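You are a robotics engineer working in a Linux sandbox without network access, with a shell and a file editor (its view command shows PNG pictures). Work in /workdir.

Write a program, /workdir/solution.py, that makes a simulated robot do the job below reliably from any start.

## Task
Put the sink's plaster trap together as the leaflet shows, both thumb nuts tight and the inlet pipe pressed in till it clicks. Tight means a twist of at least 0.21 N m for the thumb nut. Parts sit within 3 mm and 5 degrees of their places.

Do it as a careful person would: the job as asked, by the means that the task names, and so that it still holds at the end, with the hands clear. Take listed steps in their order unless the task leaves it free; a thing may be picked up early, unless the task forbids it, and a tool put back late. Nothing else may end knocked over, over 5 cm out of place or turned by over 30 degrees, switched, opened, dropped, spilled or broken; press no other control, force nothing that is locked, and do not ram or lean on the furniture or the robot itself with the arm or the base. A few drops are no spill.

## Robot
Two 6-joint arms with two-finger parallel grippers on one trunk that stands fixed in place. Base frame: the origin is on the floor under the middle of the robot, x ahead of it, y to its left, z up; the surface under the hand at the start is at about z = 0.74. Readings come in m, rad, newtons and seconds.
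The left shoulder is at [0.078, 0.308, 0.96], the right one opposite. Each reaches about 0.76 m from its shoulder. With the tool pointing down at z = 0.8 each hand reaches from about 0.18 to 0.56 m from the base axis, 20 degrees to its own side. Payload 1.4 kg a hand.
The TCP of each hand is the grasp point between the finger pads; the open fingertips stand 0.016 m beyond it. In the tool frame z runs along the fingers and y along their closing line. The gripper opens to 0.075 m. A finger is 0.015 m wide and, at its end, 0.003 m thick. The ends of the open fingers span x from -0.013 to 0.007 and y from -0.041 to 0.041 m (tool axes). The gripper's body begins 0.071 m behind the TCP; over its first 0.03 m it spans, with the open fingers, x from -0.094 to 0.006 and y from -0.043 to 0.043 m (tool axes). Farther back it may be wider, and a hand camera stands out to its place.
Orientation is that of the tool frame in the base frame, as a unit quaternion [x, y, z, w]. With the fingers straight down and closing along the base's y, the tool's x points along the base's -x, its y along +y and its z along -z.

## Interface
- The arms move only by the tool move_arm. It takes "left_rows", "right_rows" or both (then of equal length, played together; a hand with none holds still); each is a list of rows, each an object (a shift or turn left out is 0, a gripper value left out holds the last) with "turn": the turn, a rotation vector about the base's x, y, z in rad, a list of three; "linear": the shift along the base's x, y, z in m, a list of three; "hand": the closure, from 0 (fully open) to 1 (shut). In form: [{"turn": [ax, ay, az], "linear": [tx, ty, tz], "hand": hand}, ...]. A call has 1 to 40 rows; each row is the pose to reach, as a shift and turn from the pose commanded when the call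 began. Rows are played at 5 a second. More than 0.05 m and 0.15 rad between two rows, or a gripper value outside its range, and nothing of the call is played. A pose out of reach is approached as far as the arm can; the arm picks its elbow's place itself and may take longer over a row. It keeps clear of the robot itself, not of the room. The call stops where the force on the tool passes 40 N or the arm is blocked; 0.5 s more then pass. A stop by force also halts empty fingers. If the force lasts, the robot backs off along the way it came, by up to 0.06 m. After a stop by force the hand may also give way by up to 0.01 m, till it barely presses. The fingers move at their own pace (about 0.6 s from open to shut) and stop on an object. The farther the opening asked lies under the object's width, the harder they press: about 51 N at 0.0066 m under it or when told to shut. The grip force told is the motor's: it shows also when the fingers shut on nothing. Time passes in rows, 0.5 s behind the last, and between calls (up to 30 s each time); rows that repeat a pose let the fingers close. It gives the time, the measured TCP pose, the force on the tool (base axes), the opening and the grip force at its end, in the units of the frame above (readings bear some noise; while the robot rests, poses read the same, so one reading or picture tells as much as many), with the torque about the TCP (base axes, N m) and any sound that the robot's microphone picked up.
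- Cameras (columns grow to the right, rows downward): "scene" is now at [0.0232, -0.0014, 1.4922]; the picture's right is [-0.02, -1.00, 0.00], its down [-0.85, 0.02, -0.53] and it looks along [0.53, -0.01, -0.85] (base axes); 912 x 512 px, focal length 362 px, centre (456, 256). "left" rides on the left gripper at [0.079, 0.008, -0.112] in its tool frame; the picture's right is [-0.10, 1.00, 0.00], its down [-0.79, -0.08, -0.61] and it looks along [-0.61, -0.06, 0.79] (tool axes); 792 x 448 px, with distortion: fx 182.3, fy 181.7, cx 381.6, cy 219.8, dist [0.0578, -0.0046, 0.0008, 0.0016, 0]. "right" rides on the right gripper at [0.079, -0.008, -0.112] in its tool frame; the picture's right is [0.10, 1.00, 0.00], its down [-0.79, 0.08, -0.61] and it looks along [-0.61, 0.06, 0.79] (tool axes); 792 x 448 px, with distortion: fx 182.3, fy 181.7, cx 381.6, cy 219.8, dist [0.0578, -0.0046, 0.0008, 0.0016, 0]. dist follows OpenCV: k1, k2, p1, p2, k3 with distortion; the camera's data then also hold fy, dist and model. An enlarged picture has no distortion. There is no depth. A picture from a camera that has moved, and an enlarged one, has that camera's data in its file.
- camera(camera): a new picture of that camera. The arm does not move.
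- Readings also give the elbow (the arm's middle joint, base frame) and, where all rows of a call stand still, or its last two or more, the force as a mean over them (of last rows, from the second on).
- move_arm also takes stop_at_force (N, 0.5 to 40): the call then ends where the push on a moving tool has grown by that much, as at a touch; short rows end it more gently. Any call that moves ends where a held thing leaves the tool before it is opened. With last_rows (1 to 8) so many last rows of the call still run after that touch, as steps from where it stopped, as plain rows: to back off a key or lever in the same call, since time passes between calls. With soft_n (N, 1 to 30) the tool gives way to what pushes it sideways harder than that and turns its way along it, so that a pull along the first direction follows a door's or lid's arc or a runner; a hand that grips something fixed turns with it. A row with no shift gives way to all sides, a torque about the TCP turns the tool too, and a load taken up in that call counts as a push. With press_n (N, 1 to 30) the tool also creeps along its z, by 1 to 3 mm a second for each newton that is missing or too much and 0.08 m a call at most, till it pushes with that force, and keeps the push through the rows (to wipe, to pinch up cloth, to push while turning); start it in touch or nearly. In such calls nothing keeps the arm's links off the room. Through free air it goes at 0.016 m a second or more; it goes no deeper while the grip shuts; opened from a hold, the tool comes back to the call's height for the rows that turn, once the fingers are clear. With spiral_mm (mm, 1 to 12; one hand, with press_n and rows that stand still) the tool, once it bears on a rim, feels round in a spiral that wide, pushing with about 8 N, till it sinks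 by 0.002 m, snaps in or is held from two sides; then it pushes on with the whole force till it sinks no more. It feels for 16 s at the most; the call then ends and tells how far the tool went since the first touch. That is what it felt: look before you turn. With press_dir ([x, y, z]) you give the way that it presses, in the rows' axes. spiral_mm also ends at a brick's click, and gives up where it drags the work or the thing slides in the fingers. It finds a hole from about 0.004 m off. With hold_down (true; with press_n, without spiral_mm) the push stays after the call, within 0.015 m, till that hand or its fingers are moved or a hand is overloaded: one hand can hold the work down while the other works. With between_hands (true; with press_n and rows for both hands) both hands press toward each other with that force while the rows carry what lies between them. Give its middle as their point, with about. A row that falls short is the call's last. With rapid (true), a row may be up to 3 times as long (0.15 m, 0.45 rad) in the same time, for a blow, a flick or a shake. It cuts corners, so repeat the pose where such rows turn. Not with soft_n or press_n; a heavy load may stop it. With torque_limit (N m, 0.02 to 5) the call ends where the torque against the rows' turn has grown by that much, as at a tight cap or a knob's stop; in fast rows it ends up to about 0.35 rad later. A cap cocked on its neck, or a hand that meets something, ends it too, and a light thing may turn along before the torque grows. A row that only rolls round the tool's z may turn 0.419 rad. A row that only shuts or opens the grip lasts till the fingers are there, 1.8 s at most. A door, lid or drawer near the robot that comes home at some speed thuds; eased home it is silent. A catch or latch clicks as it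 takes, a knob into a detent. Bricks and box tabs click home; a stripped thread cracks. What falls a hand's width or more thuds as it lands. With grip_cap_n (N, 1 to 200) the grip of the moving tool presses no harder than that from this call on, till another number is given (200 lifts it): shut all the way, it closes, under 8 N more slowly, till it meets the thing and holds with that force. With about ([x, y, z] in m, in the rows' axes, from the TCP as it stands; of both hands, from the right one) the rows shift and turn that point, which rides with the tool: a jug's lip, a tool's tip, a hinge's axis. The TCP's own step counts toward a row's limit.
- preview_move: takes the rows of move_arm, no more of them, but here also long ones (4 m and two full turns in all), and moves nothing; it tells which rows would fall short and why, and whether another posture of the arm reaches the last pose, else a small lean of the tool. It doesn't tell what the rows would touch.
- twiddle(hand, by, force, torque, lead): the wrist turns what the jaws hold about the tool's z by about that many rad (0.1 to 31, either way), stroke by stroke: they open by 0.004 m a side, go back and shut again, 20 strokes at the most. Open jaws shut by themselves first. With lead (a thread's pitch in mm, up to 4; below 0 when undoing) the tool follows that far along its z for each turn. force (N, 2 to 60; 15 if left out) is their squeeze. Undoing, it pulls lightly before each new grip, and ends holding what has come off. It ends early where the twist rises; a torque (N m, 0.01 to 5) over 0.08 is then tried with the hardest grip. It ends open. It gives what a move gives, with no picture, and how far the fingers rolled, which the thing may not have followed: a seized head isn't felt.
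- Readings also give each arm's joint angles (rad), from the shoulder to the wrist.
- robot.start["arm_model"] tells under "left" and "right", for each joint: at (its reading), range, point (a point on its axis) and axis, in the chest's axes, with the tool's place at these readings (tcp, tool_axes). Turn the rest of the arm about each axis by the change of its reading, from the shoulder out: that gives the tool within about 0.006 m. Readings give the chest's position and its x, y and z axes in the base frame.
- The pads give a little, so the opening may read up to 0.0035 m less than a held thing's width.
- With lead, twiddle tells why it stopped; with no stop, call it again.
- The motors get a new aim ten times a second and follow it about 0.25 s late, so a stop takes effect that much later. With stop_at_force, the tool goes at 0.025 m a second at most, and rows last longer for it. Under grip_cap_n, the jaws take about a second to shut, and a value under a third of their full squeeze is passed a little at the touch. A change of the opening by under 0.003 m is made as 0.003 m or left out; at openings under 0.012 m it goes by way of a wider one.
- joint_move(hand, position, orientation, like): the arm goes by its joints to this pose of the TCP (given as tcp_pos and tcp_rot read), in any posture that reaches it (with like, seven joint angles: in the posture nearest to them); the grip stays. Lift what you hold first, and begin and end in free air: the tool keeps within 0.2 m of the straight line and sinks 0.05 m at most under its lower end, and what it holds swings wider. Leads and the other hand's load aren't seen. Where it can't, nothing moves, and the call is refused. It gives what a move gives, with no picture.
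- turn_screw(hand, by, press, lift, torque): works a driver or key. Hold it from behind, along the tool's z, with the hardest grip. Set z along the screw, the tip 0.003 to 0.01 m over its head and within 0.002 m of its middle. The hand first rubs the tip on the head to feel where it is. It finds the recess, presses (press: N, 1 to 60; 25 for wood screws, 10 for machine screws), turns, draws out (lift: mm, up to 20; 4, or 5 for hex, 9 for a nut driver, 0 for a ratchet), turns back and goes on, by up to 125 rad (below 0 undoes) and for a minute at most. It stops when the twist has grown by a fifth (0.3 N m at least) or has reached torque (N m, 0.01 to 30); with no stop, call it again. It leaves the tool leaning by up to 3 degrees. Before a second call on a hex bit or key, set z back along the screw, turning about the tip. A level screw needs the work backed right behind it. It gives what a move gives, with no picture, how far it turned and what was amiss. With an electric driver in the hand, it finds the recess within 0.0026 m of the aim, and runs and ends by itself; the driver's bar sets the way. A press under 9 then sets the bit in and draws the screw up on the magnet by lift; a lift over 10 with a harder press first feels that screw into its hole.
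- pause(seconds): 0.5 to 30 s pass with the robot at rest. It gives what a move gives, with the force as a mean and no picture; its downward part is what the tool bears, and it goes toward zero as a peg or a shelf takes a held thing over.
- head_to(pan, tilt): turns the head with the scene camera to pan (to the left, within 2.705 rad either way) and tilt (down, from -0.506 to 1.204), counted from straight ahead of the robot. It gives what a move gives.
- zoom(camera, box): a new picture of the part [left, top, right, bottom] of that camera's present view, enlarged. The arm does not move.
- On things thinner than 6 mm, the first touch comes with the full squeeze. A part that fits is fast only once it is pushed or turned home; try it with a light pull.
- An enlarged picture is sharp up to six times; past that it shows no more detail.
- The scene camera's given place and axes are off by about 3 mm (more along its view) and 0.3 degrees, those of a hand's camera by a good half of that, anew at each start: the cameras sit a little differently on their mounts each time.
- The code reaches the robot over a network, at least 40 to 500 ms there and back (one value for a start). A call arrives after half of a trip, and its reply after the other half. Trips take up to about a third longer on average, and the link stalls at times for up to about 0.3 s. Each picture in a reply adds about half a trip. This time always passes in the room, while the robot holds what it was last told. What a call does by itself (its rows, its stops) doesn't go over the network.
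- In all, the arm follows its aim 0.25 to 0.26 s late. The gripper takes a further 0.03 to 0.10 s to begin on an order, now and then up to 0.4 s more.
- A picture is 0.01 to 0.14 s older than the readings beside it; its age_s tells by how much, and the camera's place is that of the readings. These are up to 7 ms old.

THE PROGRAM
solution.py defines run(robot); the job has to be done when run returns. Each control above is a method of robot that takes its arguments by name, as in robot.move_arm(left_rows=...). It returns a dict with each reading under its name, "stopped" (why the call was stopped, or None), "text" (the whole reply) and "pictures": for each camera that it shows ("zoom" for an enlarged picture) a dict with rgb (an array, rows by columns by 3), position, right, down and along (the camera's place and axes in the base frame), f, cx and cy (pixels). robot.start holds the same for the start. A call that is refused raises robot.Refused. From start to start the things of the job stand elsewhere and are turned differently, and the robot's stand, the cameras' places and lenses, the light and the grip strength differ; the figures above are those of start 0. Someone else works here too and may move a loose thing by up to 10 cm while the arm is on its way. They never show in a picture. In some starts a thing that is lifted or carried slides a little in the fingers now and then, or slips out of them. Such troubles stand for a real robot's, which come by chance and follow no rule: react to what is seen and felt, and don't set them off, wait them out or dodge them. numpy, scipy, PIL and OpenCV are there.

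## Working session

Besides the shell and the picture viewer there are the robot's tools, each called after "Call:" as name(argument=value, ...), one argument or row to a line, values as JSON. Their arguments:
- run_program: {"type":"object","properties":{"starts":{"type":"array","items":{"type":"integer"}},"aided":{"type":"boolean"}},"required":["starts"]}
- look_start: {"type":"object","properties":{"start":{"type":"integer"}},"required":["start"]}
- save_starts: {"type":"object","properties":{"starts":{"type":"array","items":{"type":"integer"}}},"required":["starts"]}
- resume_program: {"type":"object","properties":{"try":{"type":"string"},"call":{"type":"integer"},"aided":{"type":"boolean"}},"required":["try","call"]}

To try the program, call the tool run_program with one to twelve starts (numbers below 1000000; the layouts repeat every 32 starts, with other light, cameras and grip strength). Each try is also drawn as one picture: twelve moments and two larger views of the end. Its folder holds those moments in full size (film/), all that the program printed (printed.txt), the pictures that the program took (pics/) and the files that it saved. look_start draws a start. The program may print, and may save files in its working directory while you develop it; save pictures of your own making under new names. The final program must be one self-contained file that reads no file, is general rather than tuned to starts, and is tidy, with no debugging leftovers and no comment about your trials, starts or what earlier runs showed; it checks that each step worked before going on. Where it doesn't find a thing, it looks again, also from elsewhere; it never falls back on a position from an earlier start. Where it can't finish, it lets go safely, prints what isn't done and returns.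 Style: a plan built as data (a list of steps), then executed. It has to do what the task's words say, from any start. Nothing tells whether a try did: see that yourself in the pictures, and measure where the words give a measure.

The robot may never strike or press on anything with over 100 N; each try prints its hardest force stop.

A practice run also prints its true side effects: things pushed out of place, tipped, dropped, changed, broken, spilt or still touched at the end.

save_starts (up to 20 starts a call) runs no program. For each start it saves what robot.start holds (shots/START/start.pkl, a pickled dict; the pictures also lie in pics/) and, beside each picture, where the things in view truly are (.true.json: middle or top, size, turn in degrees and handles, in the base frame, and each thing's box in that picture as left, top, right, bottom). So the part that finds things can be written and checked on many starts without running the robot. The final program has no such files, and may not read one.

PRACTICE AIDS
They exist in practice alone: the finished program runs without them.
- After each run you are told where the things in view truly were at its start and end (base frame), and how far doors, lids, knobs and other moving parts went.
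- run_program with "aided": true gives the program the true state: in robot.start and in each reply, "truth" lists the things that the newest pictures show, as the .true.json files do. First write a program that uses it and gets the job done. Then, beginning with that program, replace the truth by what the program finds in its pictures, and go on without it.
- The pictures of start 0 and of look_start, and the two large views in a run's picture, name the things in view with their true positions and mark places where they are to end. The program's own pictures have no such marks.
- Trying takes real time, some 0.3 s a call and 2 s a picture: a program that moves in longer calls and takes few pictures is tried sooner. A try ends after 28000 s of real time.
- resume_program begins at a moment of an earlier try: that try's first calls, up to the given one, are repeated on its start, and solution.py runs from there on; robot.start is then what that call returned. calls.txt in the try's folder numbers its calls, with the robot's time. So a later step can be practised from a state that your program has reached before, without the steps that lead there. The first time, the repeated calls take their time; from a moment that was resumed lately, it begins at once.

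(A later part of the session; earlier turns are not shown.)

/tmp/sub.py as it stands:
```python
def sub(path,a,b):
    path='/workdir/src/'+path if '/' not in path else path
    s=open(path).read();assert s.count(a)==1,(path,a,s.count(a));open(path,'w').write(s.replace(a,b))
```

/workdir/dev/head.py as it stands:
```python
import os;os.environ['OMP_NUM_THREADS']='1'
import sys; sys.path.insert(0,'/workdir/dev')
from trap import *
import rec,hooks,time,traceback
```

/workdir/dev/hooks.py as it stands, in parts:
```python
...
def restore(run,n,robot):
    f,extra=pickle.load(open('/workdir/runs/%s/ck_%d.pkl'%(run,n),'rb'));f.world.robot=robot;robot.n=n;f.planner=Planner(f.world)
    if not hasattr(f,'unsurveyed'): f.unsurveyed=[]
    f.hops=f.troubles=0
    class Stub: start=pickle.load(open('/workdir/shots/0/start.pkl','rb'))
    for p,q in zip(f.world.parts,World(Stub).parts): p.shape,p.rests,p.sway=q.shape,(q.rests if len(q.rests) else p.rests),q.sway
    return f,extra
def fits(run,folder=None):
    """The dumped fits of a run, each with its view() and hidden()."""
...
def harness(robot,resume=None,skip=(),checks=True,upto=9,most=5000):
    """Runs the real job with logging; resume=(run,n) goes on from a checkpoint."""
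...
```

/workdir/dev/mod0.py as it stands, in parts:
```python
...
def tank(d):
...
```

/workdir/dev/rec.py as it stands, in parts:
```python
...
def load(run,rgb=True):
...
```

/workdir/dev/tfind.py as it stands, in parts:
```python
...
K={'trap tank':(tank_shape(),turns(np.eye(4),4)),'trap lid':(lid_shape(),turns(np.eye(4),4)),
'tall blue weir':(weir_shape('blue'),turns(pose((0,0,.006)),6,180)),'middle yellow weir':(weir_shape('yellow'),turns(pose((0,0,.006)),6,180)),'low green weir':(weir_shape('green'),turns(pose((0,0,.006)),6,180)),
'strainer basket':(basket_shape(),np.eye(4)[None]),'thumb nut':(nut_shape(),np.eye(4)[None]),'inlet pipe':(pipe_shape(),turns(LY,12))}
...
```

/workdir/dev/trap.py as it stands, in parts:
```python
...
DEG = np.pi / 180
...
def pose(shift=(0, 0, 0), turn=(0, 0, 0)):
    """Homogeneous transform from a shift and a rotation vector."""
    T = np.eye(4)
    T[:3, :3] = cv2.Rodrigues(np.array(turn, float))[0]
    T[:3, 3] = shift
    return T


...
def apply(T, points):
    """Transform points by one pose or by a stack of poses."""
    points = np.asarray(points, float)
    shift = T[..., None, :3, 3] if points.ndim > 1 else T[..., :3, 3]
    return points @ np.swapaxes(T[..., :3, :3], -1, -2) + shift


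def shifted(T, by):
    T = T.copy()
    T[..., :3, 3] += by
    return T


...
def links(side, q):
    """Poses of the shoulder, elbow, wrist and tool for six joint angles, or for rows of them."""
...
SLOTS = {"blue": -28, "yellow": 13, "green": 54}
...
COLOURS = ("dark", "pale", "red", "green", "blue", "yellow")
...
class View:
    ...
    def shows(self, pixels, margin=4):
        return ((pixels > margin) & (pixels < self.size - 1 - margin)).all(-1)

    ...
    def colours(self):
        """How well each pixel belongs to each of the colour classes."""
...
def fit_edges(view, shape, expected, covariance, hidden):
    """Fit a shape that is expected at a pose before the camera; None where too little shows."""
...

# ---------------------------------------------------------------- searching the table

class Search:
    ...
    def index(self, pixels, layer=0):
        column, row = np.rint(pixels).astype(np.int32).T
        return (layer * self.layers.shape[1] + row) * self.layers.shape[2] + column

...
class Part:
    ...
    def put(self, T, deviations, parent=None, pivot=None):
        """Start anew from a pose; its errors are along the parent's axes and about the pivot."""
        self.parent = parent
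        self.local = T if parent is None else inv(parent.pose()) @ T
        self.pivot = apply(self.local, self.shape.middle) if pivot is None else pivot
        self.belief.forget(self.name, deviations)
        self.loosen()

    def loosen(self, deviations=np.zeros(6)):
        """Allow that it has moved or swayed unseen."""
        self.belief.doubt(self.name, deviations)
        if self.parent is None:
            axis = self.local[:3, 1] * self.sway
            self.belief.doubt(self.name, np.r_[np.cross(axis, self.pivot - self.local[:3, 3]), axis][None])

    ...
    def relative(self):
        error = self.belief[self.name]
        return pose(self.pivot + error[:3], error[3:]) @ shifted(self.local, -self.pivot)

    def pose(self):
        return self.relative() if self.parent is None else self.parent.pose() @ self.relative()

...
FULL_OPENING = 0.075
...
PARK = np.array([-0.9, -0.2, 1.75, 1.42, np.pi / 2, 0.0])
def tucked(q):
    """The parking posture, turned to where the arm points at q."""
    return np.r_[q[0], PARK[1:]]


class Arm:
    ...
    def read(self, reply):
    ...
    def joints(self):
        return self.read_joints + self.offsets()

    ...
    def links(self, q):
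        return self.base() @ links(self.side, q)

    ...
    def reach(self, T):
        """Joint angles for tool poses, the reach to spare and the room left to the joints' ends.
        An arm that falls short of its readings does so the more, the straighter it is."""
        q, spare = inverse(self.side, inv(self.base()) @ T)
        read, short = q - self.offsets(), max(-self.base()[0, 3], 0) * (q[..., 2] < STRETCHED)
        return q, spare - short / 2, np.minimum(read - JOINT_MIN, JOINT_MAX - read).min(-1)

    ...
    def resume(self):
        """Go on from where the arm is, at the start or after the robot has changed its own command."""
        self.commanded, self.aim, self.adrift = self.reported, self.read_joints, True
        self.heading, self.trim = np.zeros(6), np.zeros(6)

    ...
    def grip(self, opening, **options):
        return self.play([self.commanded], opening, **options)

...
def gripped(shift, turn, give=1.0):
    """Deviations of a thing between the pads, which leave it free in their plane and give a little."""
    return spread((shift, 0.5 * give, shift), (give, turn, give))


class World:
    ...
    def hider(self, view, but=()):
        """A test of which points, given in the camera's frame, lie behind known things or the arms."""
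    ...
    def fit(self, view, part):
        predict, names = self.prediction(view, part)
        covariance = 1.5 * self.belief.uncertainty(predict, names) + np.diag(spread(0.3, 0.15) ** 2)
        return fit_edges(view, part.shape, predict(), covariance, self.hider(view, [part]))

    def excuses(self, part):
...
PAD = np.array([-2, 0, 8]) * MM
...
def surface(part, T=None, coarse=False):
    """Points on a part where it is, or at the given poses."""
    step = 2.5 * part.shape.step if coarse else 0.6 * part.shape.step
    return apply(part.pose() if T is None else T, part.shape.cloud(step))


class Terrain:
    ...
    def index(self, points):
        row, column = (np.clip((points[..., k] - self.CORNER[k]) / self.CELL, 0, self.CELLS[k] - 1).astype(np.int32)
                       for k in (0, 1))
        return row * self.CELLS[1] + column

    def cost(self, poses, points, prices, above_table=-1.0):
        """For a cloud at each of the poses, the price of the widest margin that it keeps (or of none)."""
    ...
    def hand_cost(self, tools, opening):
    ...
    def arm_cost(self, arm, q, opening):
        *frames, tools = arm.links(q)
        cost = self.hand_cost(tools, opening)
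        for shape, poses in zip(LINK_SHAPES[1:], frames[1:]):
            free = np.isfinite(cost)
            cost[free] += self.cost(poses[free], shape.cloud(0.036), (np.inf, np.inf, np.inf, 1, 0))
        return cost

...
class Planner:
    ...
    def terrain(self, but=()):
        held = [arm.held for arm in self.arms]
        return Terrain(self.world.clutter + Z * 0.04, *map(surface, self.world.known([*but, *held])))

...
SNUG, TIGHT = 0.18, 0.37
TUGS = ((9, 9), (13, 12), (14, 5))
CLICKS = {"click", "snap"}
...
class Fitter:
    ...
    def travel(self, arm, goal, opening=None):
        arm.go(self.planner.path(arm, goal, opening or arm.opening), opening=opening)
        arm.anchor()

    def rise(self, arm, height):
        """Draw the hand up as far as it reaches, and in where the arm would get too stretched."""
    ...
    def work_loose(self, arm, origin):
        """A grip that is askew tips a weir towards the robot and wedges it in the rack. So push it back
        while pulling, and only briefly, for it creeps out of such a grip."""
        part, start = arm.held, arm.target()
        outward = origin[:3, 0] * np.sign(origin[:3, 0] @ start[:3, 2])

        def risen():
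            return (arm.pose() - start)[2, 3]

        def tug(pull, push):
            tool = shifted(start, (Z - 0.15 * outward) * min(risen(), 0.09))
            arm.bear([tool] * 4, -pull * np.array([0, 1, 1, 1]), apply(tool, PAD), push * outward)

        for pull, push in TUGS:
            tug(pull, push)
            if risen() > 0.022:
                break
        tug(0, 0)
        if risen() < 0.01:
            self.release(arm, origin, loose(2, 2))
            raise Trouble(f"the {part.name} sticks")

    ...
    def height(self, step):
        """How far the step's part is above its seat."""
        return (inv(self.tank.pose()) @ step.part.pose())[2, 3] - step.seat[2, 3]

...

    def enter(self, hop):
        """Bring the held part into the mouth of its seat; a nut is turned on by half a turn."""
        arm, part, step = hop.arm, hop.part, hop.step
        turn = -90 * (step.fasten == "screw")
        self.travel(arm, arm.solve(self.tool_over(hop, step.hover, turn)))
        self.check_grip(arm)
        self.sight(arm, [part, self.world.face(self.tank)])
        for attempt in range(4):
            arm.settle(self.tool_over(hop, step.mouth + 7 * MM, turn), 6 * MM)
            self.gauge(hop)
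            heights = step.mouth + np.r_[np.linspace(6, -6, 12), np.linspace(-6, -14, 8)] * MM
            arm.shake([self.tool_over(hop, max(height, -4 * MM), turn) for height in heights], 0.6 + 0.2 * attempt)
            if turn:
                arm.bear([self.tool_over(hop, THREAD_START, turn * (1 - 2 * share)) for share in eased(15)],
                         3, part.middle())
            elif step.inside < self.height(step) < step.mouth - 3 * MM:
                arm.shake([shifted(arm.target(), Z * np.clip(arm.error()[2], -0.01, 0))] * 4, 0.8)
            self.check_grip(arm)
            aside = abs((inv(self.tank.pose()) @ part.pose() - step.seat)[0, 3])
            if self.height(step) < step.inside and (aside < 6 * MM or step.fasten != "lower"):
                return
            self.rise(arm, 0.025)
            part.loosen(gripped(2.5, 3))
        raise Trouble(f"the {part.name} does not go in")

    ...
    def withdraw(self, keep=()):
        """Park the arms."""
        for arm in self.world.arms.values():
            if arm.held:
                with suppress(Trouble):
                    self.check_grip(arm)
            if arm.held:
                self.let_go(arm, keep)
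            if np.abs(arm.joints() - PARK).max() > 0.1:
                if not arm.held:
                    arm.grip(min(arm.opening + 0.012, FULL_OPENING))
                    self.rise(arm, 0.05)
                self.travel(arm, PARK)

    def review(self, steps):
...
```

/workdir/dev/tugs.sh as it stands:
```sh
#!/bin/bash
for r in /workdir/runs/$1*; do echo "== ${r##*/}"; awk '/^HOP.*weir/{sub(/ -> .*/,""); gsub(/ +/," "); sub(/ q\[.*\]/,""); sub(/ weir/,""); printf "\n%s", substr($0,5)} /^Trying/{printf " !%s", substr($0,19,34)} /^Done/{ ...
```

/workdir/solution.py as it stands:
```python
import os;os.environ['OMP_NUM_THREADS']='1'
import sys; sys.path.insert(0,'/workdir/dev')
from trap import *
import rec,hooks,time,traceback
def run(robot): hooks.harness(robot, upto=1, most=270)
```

View /workdir/pics/m.png

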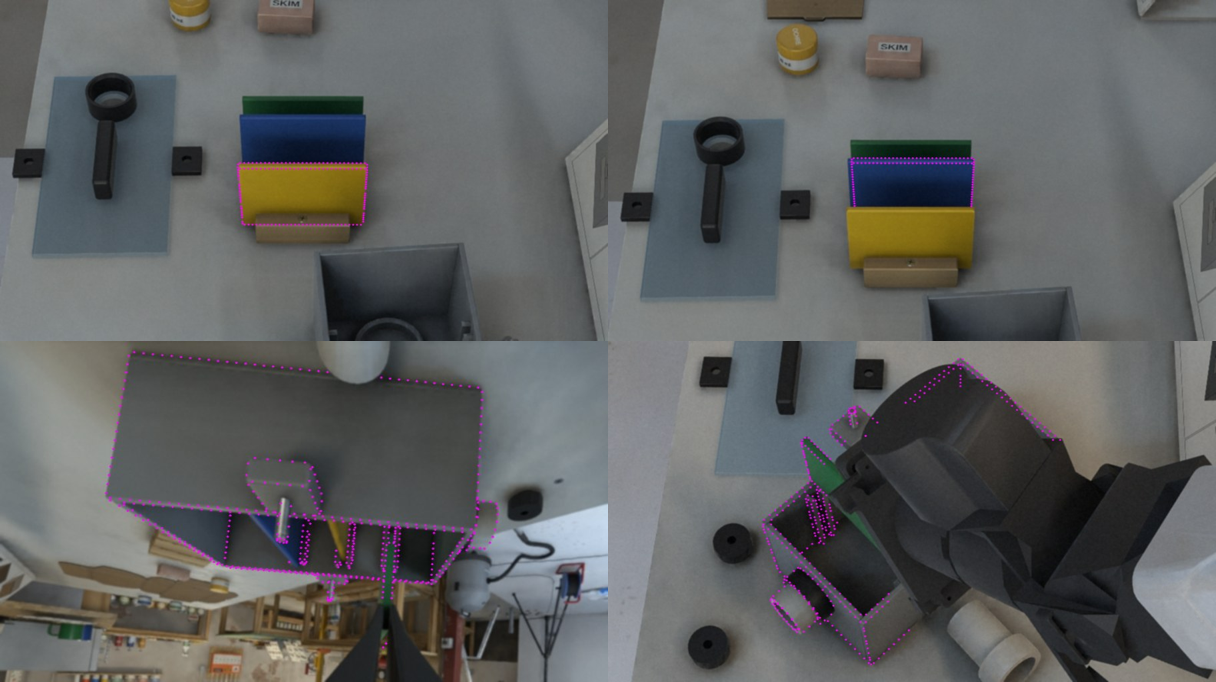

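```bash
cd /workdir/dev; ls ../runs/042_start98/ck*; python3 - <<'EOF'
import hooks,rec,glob
from trap import *
np.set_printoptions(precision=1,suppress=True,linewidth=170)
class R: pass
n=max(int(p.split('_')[-1][:-4]) for p in glob.glob('/workdir/runs/042_start98/ck*'))
f,steps=hooks.restore('042_start98',n,R())
L=rec.load('/workdir/runs/042_start98');w=f.world;arm=w.arms['right']
arm.read(L[173][2]);arm.resume()
g=w.weirs[[x.name for x in w.weirs].index('green weir')];arm.held=g
g.put(w.tank.pose()@pose((.054,0,.128)),gripped(1,1),arm,PAD)
t=f.planner.terrain();q=arm.joints();print(q/DEG,arm.reach(arm.pose())[1:])
for goal in (tucked(q),PARK):
    qs=np.linspace(q,goal,14);T=arm.links(qs)[3]
    print(T[:,:3,3].T*1000)
    print('hand',t.hand_cost(T,.004),'arm',t.arm_cost(arm,qs,.004),'held',t.cost(T,surface(g,g.relative(),True),(np.inf,8,3,.5,0),.01))
EOF
```

```text
../runs/042_start98/ck_117.pkl
../runs/042_start98/ck_132.pkl
../runs/042_start98/ck_23.pkl
../runs/042_start98/ck_48.pkl
../runs/042_start98/ck_62.pkl
../runs/042_start98/ck_86.pkl
[ 55.8   5.4 121.4   9.1  99.   10.1] (np.float64(0.07311070053961569), np.float64(0.934394006585713))
[[ 307.1  299.9  292.2  284.   275.3  266.2  256.6  246.5  235.9  225.   213.6  201.8  189.7  177.2]
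 [  27.6   19.5   10.8    1.2   -9.   -19.9  -31.6  -43.9  -56.8  -70.4  -84.6  -99.4 -114.7 -130.5]
 [ 920.8  927.1  933.9  941.2  949.1  957.4  966.1  975.4  985.   995.  1005.3 1016.  1026.9 1038.2]]
hand [0. 0. 0. 0. 0. 0. 0. 0. 0. 0. 0. 0. 0. 0.] arm [0. 0. 0. 0. 0. 0. 0. 0. 0. 0. 0. 0. 0. 0.] held [0. 0. 0. 0. 0. 0. 0. 0. 0. 0. 0. 0. 0. 0.]
[[ 307.1  343.8  371.9  390.9  400.8  401.7  394.   378.6  356.3  328.4  296.2  261.3  225.1  189.3]
 [  27.6  -18.3  -68.3 -120.8 -174.2 -226.7 -276.8 -323.2 -364.4 -399.5 -427.7 -448.4 -461.5 -466.9]
 [ 920.8  927.1  933.9  941.2  949.1  957.4  966.1  975.4  985.   995.  1005.3 1016.  1026.9 1038.2]]
hand [0.  0.  0.  0.  0.  0.  0.9 inf inf 0.  0.  0.  0.  0. ] arm [0.  0.  0.  0.  0.  0.  0.9 inf inf 0.  0.  0.  0.  0. ] held [ 0.  0.  0.  0.  0.  0. inf inf inf  0.  0.  0.  0.  0.]
```

```bash
cd /workdir/dev; python3 - <<'EOF'
from sub import sub
sub('h_job.py','TUGS = ((9, 9), (13, 12), (14, 5))','TUGS = ((14, 4), (16, 10))')
sub('h_job.py','''            if risen() > 0.022:
                break
        tug(0, 0)
        if risen() < 0.01:
''','''            if risen() > 0.012:
                break
        tug(0, 0)
        if risen() < 0.008:
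''')
sub('h_job.py','''            self.rise(arm, 0.025)
            part.loosen(gripped(2.5, 3))
''','''            if part in self.world.weirs:
                self.rest_on_rim(arm, step)
            self.rise(arm, 0.025)
            part.loosen(gripped(2.5, 3))
''')
sub('h_job.py','''    def enter(self, hop):
''','''    def rest_on_rim(self, arm, step):
        """Nothing stops a weir above the tank's rim, so one that seems to is lower in the fingers."""
        lower_by = np.clip(self.height(step) - step.mouth, 0, 0.012)
        step.part.put(shifted(step.part.pose(), -Z * lower_by), gripped(1, 1), arm, PAD)

    def enter(self, hop):
''')
sub('h_job.py','''            if np.abs(arm.joints() - PARK).max() > 0.1:
                if not arm.held:
                    arm.grip(min(arm.opening + 0.012, FULL_OPENING))
                    self.rise(arm, 0.05)
                self.travel(arm, PARK)
''','''            if arm.held:
                with suppress(Trouble):
                    self.travel(arm, PARK)
            elif np.abs(arm.joints() - PARK).max() > 0.1:
                arm.grip(min(arm.opening + 0.012, FULL_OPENING))
                self.rise(arm, 0.05)
                self.travel(arm, PARK)
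''')
sub('f_world.py','''        return fit_edges(view, part.shape, predict(), covariance, self.hider(view, [part]))
''','''        hidden = self.hider(view, [part])
        fit = fit_edges(view, part.shape, predict(), covariance, hidden)
        if fit and part in self.weirs and part.parent is None and other_weir(view, part.shape, fit.C, hidden):
            fit.support = 0.0
        return fit
''')
sub('c_vision.py','''# ---------------------------------------------------------------- searching the table
''','''def other_weir(view, shape, C, hidden):
    """Whether the top edge of a weir that was fitted shows the colour of another one."""
    (colour, marks), = shape.marks.items()
    top = marks[marks[:, 2] == marks[:, 2].max()]
    pixels = view.pixels(C, top)
    column, row = np.rint(pixels[view.shows(pixels) & ~hidden(apply(C, top))]).astype(int).T
    tint = dict(zip(COLOURS, view.colours()[:, row, column].sum(1)))
    return max(tint[other] for other in SLOTS) > max(tint[colour], 0.3 * len(row))


# ---------------------------------------------------------------- searching the table
''')
EOF
python3 build.py; python3 - <<'EOF'
import hooks,glob
from trap import *
import collections
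for run in ['042_start139','042_start107','042_start43','035_start66','035_start35','041_start98']:
    try: F=hooks.fits(run)
    except Exception as e: print(run,e);continue
    out=[];tot=collections.Counter()
    for d in F:
        if 'weir' in d['part'] and d['support']>.25:
            bad=other_weir(d['view'](),d['shape'],d['C'],d['hidden']);tot[d['camera']]+=1
            if bad: out.append('%d%s%s:%.2f'%(d['n'],d['camera'][0],d['part'][0],d['support']))
    print(run,dict(tot),' '.join(out[:40]))
EOF
```

```text
2181 lines
042_start139 {'scene': 135, 'left': 9, 'right': 25} 10sb:0.73 15sg:0.66 25sb:0.66 25sg:0.64 50sb:0.61 50sg:0.63 61lb:0.53 72lb:0.51 74lb:0.42 74lb:0.54 76lb:0.52 83sb:0.52 91sy:0.26 91sy:0.56 92sb:0.30 92sb:0.30 92sb:0.30 92sb:0.30 92sb:0.53 92sb:0.54 92sb:0.56 92sb:0.58 92sb:0.58 102sy:0.57 104sb:0.27 104sb:0.28 104sb:0.29 104sb:0.28 104sb:0.29 104sb:0.28 104sb:0.28 114sy:0.65 116sb:0.29 116sb:0.28 116sb:0.28 116sb:0.28 116sb:0.29 116sb:0.29 126sy:0.66 128sb:0.26
042_start107 {'scene': 79, 'left': 8, 'right': 11} 
042_start43 {'scene': 64, 'right': 19} 172sg:0.29 172sg:0.28 172sg:0.28 172sg:0.29 172sg:0.27 172sg:0.28 172sg:0.28 172sg:0.28 172sg:0.34 172sg:0.35 172sg:0.40 172sg:0.39 172sg:0.40 172sg:0.30 172sg:0.30 172sg:0.35
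035_start66 {'scene': 60, 'left': 17} 
035_start35 {'scene': 91, 'left': 15} 
041_start98 {'scene': 75, 'left': 9, 'right': 7} 
```

```bash
cd /workdir/dev
cat head.py - > ../solution.py <<'EOF'
def run(robot): hooks.harness(robot, most=900)
EOF
```

```text
(no output)
```

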